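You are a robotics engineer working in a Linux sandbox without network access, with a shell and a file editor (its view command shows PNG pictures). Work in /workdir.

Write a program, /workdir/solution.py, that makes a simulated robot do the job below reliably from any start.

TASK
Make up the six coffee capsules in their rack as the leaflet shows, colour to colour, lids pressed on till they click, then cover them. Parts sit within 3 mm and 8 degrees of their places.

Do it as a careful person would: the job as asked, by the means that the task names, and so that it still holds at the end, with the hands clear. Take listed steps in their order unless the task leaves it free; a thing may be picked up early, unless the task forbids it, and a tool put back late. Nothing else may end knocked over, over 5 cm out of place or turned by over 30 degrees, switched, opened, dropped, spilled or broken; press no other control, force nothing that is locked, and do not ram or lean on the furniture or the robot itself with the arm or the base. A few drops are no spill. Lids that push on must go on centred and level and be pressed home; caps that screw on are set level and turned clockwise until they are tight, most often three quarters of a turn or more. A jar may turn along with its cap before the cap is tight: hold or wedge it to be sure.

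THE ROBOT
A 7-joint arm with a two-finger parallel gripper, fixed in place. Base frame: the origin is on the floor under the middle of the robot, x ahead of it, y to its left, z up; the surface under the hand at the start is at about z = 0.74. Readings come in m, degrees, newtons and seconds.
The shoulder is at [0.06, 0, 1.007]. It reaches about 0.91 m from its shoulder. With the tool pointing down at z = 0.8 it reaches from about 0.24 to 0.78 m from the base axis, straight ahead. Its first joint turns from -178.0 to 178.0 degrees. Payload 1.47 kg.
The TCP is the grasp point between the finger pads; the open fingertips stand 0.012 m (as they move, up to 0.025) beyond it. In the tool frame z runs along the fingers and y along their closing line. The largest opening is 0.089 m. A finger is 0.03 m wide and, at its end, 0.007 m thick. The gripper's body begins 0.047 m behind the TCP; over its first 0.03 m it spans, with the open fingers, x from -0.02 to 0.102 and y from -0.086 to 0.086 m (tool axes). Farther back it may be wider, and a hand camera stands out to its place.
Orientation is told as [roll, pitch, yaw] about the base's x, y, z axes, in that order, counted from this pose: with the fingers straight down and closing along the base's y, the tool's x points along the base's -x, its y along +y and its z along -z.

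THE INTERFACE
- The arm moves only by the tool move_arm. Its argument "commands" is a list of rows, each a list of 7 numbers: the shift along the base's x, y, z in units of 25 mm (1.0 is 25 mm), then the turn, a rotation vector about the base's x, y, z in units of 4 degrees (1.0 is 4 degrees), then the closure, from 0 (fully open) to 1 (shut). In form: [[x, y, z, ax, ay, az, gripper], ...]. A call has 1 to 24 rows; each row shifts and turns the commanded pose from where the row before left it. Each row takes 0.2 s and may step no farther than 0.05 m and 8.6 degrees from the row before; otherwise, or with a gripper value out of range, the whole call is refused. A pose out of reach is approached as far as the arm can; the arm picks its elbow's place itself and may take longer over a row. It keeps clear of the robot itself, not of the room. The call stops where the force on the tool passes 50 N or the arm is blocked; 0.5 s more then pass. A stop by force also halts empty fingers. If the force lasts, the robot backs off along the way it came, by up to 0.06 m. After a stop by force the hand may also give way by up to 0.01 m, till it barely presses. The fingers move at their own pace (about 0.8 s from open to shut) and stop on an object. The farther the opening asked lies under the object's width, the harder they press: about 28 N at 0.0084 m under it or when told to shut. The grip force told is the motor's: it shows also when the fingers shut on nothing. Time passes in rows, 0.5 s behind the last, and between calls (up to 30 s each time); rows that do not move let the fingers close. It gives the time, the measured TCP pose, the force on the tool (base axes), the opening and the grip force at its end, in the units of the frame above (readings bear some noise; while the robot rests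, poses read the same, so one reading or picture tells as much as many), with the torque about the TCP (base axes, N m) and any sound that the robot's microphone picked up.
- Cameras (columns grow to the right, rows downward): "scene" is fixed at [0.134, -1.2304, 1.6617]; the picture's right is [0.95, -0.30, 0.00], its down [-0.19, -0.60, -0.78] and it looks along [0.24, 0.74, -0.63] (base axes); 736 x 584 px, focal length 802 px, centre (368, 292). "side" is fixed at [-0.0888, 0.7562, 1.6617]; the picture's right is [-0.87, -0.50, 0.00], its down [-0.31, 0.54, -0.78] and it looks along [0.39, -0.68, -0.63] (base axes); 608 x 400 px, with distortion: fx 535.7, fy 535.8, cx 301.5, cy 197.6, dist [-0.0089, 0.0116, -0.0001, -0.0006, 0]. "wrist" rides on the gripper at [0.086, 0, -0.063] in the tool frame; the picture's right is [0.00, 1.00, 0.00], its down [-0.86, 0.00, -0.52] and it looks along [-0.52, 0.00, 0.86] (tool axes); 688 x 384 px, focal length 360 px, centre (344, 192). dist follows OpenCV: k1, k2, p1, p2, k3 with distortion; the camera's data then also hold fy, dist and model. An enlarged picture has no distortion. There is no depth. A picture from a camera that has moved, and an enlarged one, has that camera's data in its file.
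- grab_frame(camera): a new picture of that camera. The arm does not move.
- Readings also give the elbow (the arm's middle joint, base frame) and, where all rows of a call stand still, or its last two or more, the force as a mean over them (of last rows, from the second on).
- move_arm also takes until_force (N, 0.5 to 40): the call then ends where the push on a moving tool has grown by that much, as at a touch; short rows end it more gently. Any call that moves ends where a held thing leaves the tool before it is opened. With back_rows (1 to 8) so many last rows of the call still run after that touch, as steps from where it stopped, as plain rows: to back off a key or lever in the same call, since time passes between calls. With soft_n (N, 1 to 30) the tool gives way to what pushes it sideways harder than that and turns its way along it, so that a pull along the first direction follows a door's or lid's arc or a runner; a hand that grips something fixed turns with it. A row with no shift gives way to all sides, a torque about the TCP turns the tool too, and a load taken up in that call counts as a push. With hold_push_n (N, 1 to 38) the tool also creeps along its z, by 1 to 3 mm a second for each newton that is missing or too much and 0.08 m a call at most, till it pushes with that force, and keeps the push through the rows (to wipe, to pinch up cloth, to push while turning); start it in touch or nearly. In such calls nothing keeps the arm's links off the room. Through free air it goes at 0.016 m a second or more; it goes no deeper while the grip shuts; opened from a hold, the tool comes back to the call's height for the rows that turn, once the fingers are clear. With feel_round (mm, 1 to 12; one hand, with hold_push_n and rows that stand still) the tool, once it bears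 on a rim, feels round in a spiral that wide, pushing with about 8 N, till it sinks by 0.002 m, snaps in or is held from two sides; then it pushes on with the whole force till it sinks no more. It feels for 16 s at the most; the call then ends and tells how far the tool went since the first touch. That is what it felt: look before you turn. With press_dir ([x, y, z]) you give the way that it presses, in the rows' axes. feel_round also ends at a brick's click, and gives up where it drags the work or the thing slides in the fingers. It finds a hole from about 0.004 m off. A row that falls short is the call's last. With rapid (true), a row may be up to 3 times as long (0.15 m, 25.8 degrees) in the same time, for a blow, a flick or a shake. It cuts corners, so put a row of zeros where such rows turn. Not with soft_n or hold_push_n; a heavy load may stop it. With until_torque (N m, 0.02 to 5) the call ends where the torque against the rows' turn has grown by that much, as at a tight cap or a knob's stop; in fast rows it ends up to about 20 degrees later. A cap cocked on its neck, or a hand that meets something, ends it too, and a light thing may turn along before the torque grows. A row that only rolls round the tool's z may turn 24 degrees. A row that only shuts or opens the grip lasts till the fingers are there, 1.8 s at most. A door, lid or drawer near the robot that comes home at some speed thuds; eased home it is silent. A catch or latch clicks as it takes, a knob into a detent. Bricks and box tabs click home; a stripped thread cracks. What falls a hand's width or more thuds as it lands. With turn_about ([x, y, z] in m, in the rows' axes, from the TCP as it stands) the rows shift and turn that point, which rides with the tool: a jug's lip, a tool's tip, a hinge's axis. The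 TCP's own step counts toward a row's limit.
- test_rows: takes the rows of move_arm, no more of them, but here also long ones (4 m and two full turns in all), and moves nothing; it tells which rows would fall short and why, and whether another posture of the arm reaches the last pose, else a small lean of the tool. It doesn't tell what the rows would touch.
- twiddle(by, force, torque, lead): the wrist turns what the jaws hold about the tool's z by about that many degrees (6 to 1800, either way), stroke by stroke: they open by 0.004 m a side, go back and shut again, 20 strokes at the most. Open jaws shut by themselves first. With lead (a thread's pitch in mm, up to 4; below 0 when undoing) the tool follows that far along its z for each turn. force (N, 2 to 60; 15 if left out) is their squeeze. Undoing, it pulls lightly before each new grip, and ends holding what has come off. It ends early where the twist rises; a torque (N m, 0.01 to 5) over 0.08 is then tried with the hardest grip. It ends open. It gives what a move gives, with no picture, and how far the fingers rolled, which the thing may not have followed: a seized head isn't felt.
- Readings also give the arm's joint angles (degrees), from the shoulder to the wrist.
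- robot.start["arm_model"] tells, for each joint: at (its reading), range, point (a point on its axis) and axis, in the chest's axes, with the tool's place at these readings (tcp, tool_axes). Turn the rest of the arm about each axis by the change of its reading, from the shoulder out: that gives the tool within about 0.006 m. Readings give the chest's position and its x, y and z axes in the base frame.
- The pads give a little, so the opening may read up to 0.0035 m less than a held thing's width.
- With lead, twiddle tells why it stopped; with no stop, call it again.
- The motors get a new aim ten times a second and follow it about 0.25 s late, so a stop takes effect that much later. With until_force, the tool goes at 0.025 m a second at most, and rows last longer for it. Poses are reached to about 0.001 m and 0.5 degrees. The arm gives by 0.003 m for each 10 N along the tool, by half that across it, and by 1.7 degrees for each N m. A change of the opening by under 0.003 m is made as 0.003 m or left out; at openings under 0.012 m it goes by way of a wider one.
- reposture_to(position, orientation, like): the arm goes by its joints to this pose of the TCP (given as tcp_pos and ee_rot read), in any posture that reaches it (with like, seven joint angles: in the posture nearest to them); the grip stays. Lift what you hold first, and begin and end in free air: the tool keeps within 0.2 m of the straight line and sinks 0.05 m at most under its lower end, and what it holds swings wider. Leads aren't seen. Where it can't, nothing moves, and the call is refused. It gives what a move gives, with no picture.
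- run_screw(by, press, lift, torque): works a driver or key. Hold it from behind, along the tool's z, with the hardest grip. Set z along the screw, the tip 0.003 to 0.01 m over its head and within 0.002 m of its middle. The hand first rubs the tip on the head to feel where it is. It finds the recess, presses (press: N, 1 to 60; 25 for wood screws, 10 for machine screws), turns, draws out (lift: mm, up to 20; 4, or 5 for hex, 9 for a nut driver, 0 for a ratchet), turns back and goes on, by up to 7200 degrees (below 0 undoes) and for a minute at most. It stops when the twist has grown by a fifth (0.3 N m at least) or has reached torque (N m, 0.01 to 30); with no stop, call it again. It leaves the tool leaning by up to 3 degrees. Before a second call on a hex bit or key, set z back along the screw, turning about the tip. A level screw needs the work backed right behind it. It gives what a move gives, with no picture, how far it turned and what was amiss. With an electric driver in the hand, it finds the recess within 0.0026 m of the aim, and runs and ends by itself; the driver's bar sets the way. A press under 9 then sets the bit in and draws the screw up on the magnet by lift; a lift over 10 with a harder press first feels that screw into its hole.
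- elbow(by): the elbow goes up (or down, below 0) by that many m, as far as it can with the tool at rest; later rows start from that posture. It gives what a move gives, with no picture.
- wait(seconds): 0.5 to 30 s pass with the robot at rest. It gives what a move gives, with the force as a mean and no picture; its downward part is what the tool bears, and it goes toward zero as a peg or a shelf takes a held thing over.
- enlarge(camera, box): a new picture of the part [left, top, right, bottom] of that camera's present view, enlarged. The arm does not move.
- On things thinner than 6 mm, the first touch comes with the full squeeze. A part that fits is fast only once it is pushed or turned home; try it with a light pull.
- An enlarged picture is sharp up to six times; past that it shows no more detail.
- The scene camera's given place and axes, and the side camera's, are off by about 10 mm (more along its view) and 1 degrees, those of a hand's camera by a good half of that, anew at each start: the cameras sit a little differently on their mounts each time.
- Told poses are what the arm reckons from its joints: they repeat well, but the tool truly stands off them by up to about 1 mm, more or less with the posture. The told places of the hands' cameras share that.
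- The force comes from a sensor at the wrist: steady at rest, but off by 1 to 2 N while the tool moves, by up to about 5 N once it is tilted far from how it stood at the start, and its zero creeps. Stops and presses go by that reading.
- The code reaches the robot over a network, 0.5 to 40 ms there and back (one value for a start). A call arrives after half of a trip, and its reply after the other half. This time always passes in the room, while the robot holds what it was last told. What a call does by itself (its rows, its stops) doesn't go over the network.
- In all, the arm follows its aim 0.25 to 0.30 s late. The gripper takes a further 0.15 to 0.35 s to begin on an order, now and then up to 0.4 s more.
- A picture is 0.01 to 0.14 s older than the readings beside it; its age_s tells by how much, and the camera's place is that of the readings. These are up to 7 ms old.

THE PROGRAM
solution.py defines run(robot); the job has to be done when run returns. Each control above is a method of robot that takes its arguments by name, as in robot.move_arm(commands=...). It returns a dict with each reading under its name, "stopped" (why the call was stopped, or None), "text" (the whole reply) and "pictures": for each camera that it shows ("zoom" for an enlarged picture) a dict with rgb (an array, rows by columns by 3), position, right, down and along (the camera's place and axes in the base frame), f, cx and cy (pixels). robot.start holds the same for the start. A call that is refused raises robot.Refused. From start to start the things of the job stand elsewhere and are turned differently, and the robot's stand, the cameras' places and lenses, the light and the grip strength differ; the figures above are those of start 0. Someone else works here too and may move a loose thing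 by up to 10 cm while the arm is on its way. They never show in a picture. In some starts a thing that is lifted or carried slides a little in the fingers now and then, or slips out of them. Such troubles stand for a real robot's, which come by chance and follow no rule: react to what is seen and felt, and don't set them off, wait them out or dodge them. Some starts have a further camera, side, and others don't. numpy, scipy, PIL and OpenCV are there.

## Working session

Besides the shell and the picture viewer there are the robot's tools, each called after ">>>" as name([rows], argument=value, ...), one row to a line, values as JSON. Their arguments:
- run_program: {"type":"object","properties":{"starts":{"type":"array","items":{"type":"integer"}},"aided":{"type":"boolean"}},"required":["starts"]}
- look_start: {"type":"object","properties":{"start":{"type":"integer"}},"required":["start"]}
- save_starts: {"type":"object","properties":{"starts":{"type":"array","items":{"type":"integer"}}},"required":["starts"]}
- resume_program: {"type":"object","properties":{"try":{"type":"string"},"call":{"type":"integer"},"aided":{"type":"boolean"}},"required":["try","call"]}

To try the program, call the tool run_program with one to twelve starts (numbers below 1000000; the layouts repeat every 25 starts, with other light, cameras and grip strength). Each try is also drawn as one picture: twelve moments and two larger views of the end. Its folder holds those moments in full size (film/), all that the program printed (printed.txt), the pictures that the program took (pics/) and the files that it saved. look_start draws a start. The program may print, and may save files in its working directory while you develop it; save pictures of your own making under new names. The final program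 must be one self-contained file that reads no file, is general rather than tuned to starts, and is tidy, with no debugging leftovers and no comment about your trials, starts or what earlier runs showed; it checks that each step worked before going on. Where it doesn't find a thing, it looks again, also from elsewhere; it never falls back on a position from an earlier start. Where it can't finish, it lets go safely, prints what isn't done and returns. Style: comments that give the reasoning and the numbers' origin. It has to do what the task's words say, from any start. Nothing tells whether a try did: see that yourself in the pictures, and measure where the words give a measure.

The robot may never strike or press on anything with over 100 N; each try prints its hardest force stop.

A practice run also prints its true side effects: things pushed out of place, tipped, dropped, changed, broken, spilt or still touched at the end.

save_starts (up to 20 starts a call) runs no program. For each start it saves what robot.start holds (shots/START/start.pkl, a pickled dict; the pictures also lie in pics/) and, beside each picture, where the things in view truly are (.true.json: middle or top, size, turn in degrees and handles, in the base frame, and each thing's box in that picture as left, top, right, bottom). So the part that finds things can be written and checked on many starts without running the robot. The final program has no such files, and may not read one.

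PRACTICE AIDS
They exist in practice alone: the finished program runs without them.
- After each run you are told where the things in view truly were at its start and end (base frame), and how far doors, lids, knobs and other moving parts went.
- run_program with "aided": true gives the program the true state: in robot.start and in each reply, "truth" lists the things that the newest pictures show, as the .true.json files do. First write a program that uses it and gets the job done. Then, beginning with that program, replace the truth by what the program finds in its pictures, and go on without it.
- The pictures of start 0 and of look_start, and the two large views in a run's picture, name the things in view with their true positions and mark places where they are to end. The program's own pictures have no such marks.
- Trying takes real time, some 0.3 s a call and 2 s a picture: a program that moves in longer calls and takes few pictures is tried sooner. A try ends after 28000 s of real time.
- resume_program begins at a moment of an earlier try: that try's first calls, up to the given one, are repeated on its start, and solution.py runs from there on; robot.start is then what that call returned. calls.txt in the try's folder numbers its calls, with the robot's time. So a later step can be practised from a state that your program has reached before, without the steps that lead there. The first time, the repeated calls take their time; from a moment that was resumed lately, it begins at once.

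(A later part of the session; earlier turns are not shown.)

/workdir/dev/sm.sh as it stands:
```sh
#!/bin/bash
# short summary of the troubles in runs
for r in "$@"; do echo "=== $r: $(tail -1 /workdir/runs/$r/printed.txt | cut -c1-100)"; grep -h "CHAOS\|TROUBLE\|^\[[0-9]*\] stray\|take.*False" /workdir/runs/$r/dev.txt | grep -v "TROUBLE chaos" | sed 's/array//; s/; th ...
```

>>> run_program(starts=[25,27,30,33], aided=true)

```text
start 25: the program ran to its end; ended at 326 s after 234 calls; force stops 0; side effects: none; picture: runs/020_start25/film.png
truly, at the start (base frame, m): red capsule cup middle [0.425, 0.173, 0.753], turned 86.0 degrees; red coffee pad middle [0.322, 0.054, 0.749], turned 12.0 degrees; red capsule cup middle [0.569, -0.007, 0.753], turned 32.0 degrees; red coffee pad middle [0.628, 0.064, 0.749], turned -147.0 degrees; gold capsule cup middle [0.438, 0.031, 0.753], turned -86.0 degrees; gold coffee pad middle [0.227, -0.245, 0.749], turned 164.0 degrees; gold capsule cup middle [0.287, -0.09, 0.753], turned -67.0 degrees; gold coffee pad middle [0.356, 0.109, 0.749], turned -95.0 degrees; teal capsule cup middle [0.503, 0.159, 0.753], turned -46.0 degrees; teal coffee pad middle [0.397, 0.275, 0.749], turned -163.0 degrees; teal capsule cup middle [0.593, -0.192, 0.753], turned 50.0 degrees; teal coffee pad middle [0.377, -0.012, 0.749], turned -59.0 degrees; clear cover middle [0.536, -0.569, 0.769], turned 87.0 degrees; red capsule lid middle [0.431, -0.394, 0.745], turned 23.0 degrees; red capsule lid middle [0.306, -0.398, 0.745], turned 90.0 degrees; gold capsule lid middle [0.308, -0.487, 0.745], turned -178.0 degrees
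truly, at the end (base frame, m): red capsule cup middle [0.474, -0.134, 0.763], turned 43.0 degrees; red coffee pad middle [0.322, 0.054, 0.749], turned 12.0 degrees; red capsule cup middle [0.569, -0.007, 0.753], turned 32.0 degrees; red coffee pad middle [0.628, 0.064, 0.749], turned -147.0 degrees; gold capsule cup middle [0.475, -0.2, 0.763], turned -117.0 degrees; gold coffee pad middle [0.227, -0.245, 0.749], turned 164.0 degrees; gold capsule cup middle [0.538, -0.212, 0.753], turned -79.0 degrees; gold coffee pad middle [0.356, 0.109, 0.749], turned -95.0 degrees; teal capsule cup middle [0.474, -0.264, 0.769], turned 2.0 degrees; teal coffee pad middle [0.397, 0.275, 0.749], turned -163.0 degrees; teal capsule cup middle [0.593, -0.192, 0.753], turned 50.0 degrees; teal coffee pad middle [0.377, -0.012, 0.749], turned -59.0 degrees; clear cover middle [0.536, -0.569, 0.769], turned 87.0 degrees; red capsule lid middle [0.431, -0.394, 0.745], turned 23.0 degrees; red capsule lid middle [0.306, -0.398, 0.745], turned 90.0 degrees; gold capsule lid middle [0.308, -0.487, 0.745], turned -178.0 degrees
The hand could not be withdrawn: the arm fell short.
Not done: teal cup, teal cup, gold cup, red cup, teal pad, gold pad, red pad, teal pad, gold pad, red pad, teal lid, gold lid, red lid, teal lid, gold lid, red lid, cover.

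start 27: the program ran to its end; ended at 1329 s after 1037 calls; force stops 0; side effects: none; picture: runs/020_start27/film.png
truly, at the start (base frame, m): red capsule cup middle [0.319, -0.065, 0.753], turned -180.0 degrees; red coffee pad middle [0.303, 0.218, 0.749], turned 61.0 degrees; red capsule cup middle [0.506, 0.156, 0.753], turned 82.0 degrees; red coffee pad middle [0.672, 0.203, 0.749], turned 9.0 degrees; gold capsule cup middle [0.453, 0.038, 0.753], turned 166.0 degrees; gold coffee pad middle [0.474, -0.357, 0.749], turned -16.0 degrees; gold capsule cup middle [0.487, 0.22, 0.753], turned 5.0 degrees; gold coffee pad middle [0.582, 0.151, 0.749], turned 97.0 degrees; teal capsule cup middle [0.553, 0.058, 0.753], turned -69.0 degrees; teal coffee pad middle [0.376, 0.0, 0.749], turned -125.0 degrees; teal capsule cup middle [0.509, -0.011, 0.753], turned 98.0 degrees; teal coffee pad middle [0.37, -0.179, 0.749], turned -139.0 degrees; clear cover middle [0.7, -0.475, 0.769], turned 76.0 degrees; red capsule lid middle [0.354, -0.545, 0.745], turned 161.0 degrees; red capsule lid middle [0.349, -0.398, 0.745], turned -133.0 degrees; gold capsule lid middle [0.399, -0.634, 0.745], turned 93.0 degrees
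truly, at the end (base frame, m): red capsule cup middle [0.465, -0.134, 0.763], turned -174.0 degrees; red coffee pad middle [0.525, -0.133, 0.763], turned 5.0 degrees; red capsule cup middle [0.525, -0.134, 0.763], turned 49.0 degrees; red coffee pad middle [0.464, -0.134, 0.763], turned -26.0 degrees; gold capsule cup middle [0.525, -0.2, 0.763], turned 144.0 degrees; gold coffee pad middle [0.465, -0.201, 0.763], turned -1.0 degrees; gold capsule cup middle [0.465, -0.2, 0.763], turned 118.0 degrees; gold coffee pad middle [0.524, -0.2, 0.763], turned 61.0 degrees; teal capsule cup middle [0.466, -0.266, 0.763], turned -108.0 degrees; teal coffee pad middle [0.526, -0.266, 0.763], turned -152.0 degrees; teal capsule cup middle [0.525, -0.266, 0.763], turned 70.0 degrees; teal coffee pad middle [0.465, -0.266, 0.763], turned -149.0 degrees; clear cover middle [0.7, -0.475, 0.769], turned 76.0 degrees; red capsule lid middle [0.465, -0.134, 0.775], turned -155.0 degrees; red capsule lid middle [0.525, -0.134, 0.775], turned -94.0 degrees; gold capsule lid middle [0.427, -0.202, 0.763], turned 103.0 degrees
Not done: gold lid, cover.

start 30: the program ran to its end; ended at 699 s after 559 calls; force stops 0; side effects: none; picture: runs/020_start30/film.png
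truly, at the start (base frame, m): red capsule cup middle [0.461, 0.46, 0.753], turned -146.0 degrees; red coffee pad middle [0.19, 0.725, 0.749], turned -129.0 degrees; red capsule cup middle [0.154, 0.505, 0.753], turned -76.0 degrees; red coffee pad middle [0.149, 0.681, 0.749], turned -111.0 degrees; gold capsule cup middle [0.164, 0.418, 0.753], turned 92.0 degrees; gold coffee pad middle [0.024, 0.545, 0.749], turned -32.0 degrees; gold capsule cup middle [0.178, 0.62, 0.753], turned 101.0 degrees; gold coffee pad middle [0.203, 0.473, 0.749], turned -175.0 degrees; teal capsule cup middle [0.247, 0.409, 0.753], turned -24.0 degrees; teal coffee pad middle [0.08, 0.493, 0.749], turned 8.0 degrees; teal capsule cup middle [0.051, 0.6, 0.753], turned 137.0 degrees; teal coffee pad middle [0.258, 0.523, 0.749], turned 54.0 degrees; clear cover middle [0.74, 0.095, 0.769], turned -108.0 degrees; red capsule lid middle [0.586, 0.287, 0.745], turned -72.0 degrees; red capsule lid middle [0.321, 0.228, 0.745], turned 22.0 degrees; gold capsule lid middle [0.447, 0.147, 0.745], turned 20.0 degrees
truly, at the end (base frame, m): red capsule cup middle [0.353, 0.376, 0.763], turned 150.0 degrees; red coffee pad middle [0.352, 0.377, 0.763], turned -162.0 degrees; red capsule cup middle [0.395, 0.419, 0.763], turned -103.0 degrees; red coffee pad middle [0.396, 0.418, 0.763], turned -139.0 degrees; gold capsule cup middle [0.442, 0.372, 0.763], turned 59.0 degrees; gold coffee pad middle [0.399, 0.329, 0.763], turned -110.0 degrees; gold capsule cup middle [0.399, 0.329, 0.763], turned 65.0 degrees; gold coffee pad middle [0.443, 0.372, 0.763], turned 157.0 degrees; teal capsule cup middle [0.489, 0.325, 0.763], turned -52.0 degrees; teal coffee pad middle [0.446, 0.283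, 0.763], turned -50.0 degrees; teal capsule cup middle [0.447, 0.283, 0.763], turned 83.0 degrees; teal coffee pad middle [0.489, 0.325, 0.763], turned 26.0 degrees; clear cover middle [0.42, 0.35, 0.779], turned -45.0 degrees; red capsule lid middle [0.353, 0.376, 0.775], turned -56.0 degrees; red capsule lid middle [0.395, 0.419, 0.775], turned 32.0 degrees; gold capsule lid middle [0.442, 0.372, 0.775], turned 43.0 degrees
Done: six cups, pads and clicked lids are in the rack, under the cover.

start 33: the program ran to its end; ended at 589 s after 436 calls; force stops 0; side effects: none; picture: runs/020_start33/film.png
truly, at the start (base frame, m): red capsule cup middle [0.392, 0.51, 0.753], turned 54.0 degrees; red coffee pad middle [0.464, 0.573, 0.749], turned -30.0 degrees; red capsule cup middle [0.29, 0.472, 0.753], turned -126.0 degrees; red coffee pad middle [0.302, 0.66, 0.749], turned -57.0 degrees; gold capsule cup middle [0.338, 0.415, 0.753], turned -135.0 degrees; gold coffee pad middle [0.308, 0.372, 0.749], turned -40.0 degrees; gold capsule cup middle [0.31, 0.745, 0.753], turned 110.0 degrees; gold coffee pad middle [0.198, 0.465, 0.749], turned 96.0 degrees; teal capsule cup middle [0.209, 0.687, 0.753], turned 38.0 degrees; teal coffee pad middle [0.258, 0.397, 0.749], turned -51.0 degrees; teal capsule cup middle [0.237, 0.332, 0.753], turned 96.0 degrees; teal coffee pad middle [0.358, 0.614, 0.749], turned -2.0 degrees; clear cover middle [0.67, 0.226, 0.769], turned 52.0 degrees; red capsule lid middle [0.622, 0.017, 0.745], turned -123.0 degrees; red capsule lid middle [0.623, 0.409, 0.745], turned 123.0 degrees; gold capsule lid middle [0.566, 0.124, 0.745], turned 142.0 degrees
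truly, at the end (base frame, m): red capsule cup middle [0.424, 0.375, 0.763], turned 43.0 degrees; red coffee pad middle [0.359, 0.495, 0.749], turned 59.0 degrees; red capsule cup middle [0.298, 0.434, 0.757], turned -179.0 degrees; red coffee pad middle [0.302, 0.66, 0.749], turned -57.0 degrees; gold capsule cup middle [0.513, 0.371, 0.763], turned -153.0 degrees; gold coffee pad middle [0.471, 0.329, 0.763], turned -63.0 degrees; gold capsule cup middle [0.471, 0.329, 0.763], turned 90.0 degrees; gold coffee pad middle [0.514, 0.371, 0.763], turned 63.0 degrees; teal capsule cup middle [0.517, 0.282, 0.763], turned -28.0 degrees; teal coffee pad middle [0.559, 0.325, 0.763], turned -83.0 degrees; teal capsule cup middle [0.56, 0.325, 0.763], turned 68.0 degrees; teal coffee pad middle [0.517, 0.282, 0.763], turned -38.0 degrees; clear cover middle [0.67, 0.226, 0.769], turned 52.0 degrees; red capsule lid middle [0.622, 0.017, 0.745], turned -123.0 degrees; red capsule lid middle [0.623, 0.409, 0.745], turned 123.0 degrees; gold capsule lid middle [0.566, 0.124, 0.745], turned 142.0 degrees
The hand could not be withdrawn: the arm fell short.
Not done: red cup, red pad, red pad, teal lid, gold lid, red lid, teal lid, gold lid, red lid, cover.
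```

```bash
cd /workdir/dev && ./sm.sh 020_start25 020_start27 020_start30 020_start33
```

```text
=== 020_start25: Not done: teal cup, teal cup, gold cup, red cup, teal pad, gold pad, red pad, teal pad, gold pad, re
[57] CHAOS late dropped gold cup at [29. 0. 86.]
[107] CHAOS down dropped teal cup at [ 31. -66. 54.]
[118] stray teal cup 0.88 at [ 31. -66. 3.] tilt 93 mouth 0.06 truth (([ 0.5, 0.5, -1.8]), 0)
[118] == take teal cup False
[147] CHAOS down dropped teal cup at [ 30. -66. 62.]
[164] stray teal cup 0.87 at [ 29. -66. 3.] tilt 88 mouth 0.17 truth (([ 1.3, -0.4, -1.8]), 0)
[164] == take teal cup False
[187] stray teal cup 0.84 at [ 83. 261. -6.] tilt 87 mouth 0.07 truth (([0.1, 0.1, 1.7]), 90)
[187] == take teal cup False
[217] CHAOS down dropped teal cup at [ 30. -66. 54.]
[227] TROUBLE the arm fell short (tool in rack [ 14. -64. 109.])
[228] TROUBLE the arm fell short (tool in rack [ 12. -62. 128.])
[229] TROUBLE the arm fell short (tool in rack [ 12. -60. 137.])
[230] TROUBLE the arm fell short (tool in rack [ 11. -60. 147.])
[231] TROUBLE the arm fell short (tool in rack [ 11. -58. 156.])
[232] TROUBLE the arm fell short (tool in rack [ 10. -57. 165.])
[233] TROUBLE the arm fell short (tool in rack [ 8. -54. 175.])
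=== 020_start27: Not done: gold lid, cover.
[59] CHAOS late dropped red cup at [31. 66. 86.]
[69] stray red cup 0.86 at [23. 87. 12.] tilt 3 mouth 0.93 truth (([0.3, 0.4, 1.3]), 0)
[69] == take red cup False
[145] CHAOS late dropped gold cup at [-29. -0. 86.]
[155] stray gold cup 0.87 at [-35. 0. 6.] tilt 35 mouth 0.64 truth (([-0.8, -0.3, 2.9]), 37)
[155] == take gold cup False
[184] CHAOS down dropped gold cup at [-30. -0. 64.]
[200] stray gold cup 0.93 at [-30. 0. 4.] tilt 27 mouth 0.82 truth (([0.2, 0.4, 2.9]), 24)
[200] == take gold cup False
[374] CHAOS late dropped teal lid at [ 30. -67. 72.]
[384] stray teal lid 0.90 at [ 33. -139. -17.] tilt 169 mouth -0.05 truth None
[384] == take teal lid False
[406] stray teal lid 0.90 at [ -32. -196. -16.] tilt 164 mouth 0.01 truth None
[406] == take teal lid False
[428] stray teal lid 0.89 at [ -37. -203. -17.] tilt 153 mouth 0.07 truth None
[428] == take teal lid False
[450] stray teal lid 0.91 at [ -41. -190. -17.] tilt 165 mouth -0.00 truth None
[450] == take teal lid False
[472] stray teal lid 0.82 at [ -42. -193. -4.] tilt 92 mouth -0.10 truth None
[472] == take teal lid False
[501] CHAOS down dropped red lid at [29. 66. 45.]
[518] stray red lid 0.92 at [30. 66. 13.] tilt 1 mouth -0.42 truth (([ 0.3, -0.4, 2. ]), 0)
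[546] CHAOS late dropped teal lid at [ 26. -113. 71.]
[563] CHAOS down dropped teal lid at [ 30. -66. 44.]
[580] stray teal lid 0.93 at [ 30. -66. 13.] tilt 2 mouth 0.20 truth None
[672] CHAOS down dropped teal lid at [-30. -66. 44.]
[683] stray teal lid 0.90 at [-30. -66. 14.] tilt 1 mouth 0.27 truth None
[724] CHAOS late dropped gold lid at [-29. 0. 72.]
[734] stray gold lid 0.77 at [-109. -6. -16.] tilt 2 mouth -0.46 truth (([-0.6, -0.4, -0.2]), 0)
[746] CHAOS late dropped gold lid at [-35. 3. 71.]
[794] TROUBLE a gold lid is nowhere to be seen (tool in rack [-393. -276. 358.])
[827] TROUBLE a gold lid is nowhere to be seen (tool in rack [-391. -277. 358.])
[860] TROUBLE a gold lid is nowhere to be seen (tool in rack [-391. -276. 357.])
[898] TROUBLE a gold lid is nowhere to be seen (tool in rack [-391. -277. 358.])
[931] TROUBLE a gold lid is nowhere to be seen (tool in rack [-392. -277. 358.])
[964] TROUBLE a gold lid is nowhere to be seen (tool in rack [-391. -277. 357.])
[1002] TROUBLE a gold lid is nowhere to be seen (tool in rack [-391. -276. 357.])
[1035] TROUBLE a gold lid is nowhere to be seen (tool in rack [-390. -277. 357.])
=== 020_start30: Done: six cups, pads and clicked lids are in the rack, under the cover.
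[119] CHAOS any dropped red cup at [-31. 66. 86.]
[166] CHAOS any dropped teal pad at [ 30. -66. 82.]
[197] CHAOS late dropped gold pad at [-54. 9. 83.]
[211] CHAOS late dropped gold pad at [-36. -0. 83.]
[227] stray gold pad 0.85 at [-124. 10. -13.] tilt 1 mouth -0.13 truth (([ 0.2, -0.5, 0.2]), 180)
[273] CHAOS down dropped teal pad at [-24. -67. 56.]
[283] stray teal pad 0.72 at [-29. -66. 3.] tilt 1 mouth 1.12 truth (([ 0.8, -0.2, -1.2]), 0)
[312] CHAOS down dropped red pad at [-14. 324. 50.]
[373] CHAOS down dropped gold lid at [31. -0. 53.]
[384] stray gold lid 0.87 at [31. 0. 13.] tilt 1 mouth -0.70 truth (([ 1. , -0.4, 1.7]), 0)
[439] CHAOS late dropped red lid at [-30. 66. 72.]
[449] stray red lid 0.76 at [-113. 36. -17.] tilt 4 mouth -0.16 truth (([0.4, 0.3, 0.5]), 0)
[517] CHAOS down dropped teal lid at [-30. -66. 54.]
[528] stray teal lid 0.90 at [-29. -65. 14.] tilt 3 mouth 0.47 truth None
=== 020_start33: Not done: red cup, red pad, red pad, teal lid, gold lid, red lid, teal lid, gold lid, red lid, cover
[88] CHAOS down dropped red cup at [30. 66. 67.]
[99] stray red cup 0.87 at [30. 65. 4.] tilt 90 mouth 0.04 truth (([-0. , 0.5, -1.8]), 0)
[99] == take red cup False
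[158] CHAOS late dropped teal cup at [-57. -70. 85.]
[190] CHAOS any dropped gold cup at [-13. 302. 75.]
[238] CHAOS any dropped gold pad at [-12. 149. 82.]
[301] CHAOS any dropped red pad at [30. 66. 84.]
[335] TROUBLE the red pad does not go into its place (tool in rack [26. 70. 56.])
[358] stray red cup 0.94 at [31. 65. 3.] tilt 93 mouth 0.03 truth (([1.1, 0.7, 2.7]), 90)
[358] == take red cup False
[373] TROUBLE the arm fell short (tool in rack [-65. 193. 165.])
[374] TROUBLE the arm fell short (tool in rack [-68. 195. 176.])
[375] TROUBLE the arm fell short (tool in rack [-69. 194. 181.])
[376] TROUBLE the arm fell short (tool in rack [-71. 195. 191.])
[378] TROUBLE the arm fell short (tool in rack [-20. 109. 200.])
[379] TROUBLE the arm fell short (tool in rack [-17. 98. 198.])
[380] TROUBLE the arm fell short (tool in rack [-19. 98. 208.])
[392] stray red cup 0.86 at [-62. 198. -4.] tilt 100 mouth 0.00 truth (([0.2, 0.6, 0.4]), 90)
[392] == take red cup False
[419] stray red cup 0.86 at [-39. 280. -11.] tilt 173 mouth 0.62 truth None
[435] TROUBLE the arm fell short (tool in rack [-99. 198. 162.])
```

```bash
cd /workdir/dev && ls && wc -l p*.py
```

```text
base0.py
build.py
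cal.pkl
cal0.pkl
chaos.py
dbg.py
ex1.py
ex10.py
ex2.py
ex3.py
ex4.py
ex5.py
ex6.py
ex7.py
ex8.py
ex9.py
lib.py
m1.py
m2.py
p1_head.py
p2_vision.py
p3_hand.py
p4_scene.py
p5_stray.py
p6_arm.py
p7_job.py
show.py
sm.sh
sub.py
t_cov2.py
t_cover.py
t_dims.py
t_far.py
t_held.py
t_held2.py
t_knob.py
t_parts.py
t_place.py
t_rack.py
t_s.py
t_stray.py
t_wedge.py
t_wood.py
v0.py
v1
v1.py
v2.py
v3.py
  175 p1_head.py
  466 p2_vision.py
  129 p3_hand.py
  185 p4_scene.py
  161 p5_stray.py
   96 p6_arm.py
  613 p7_job.py
 1825 total
```

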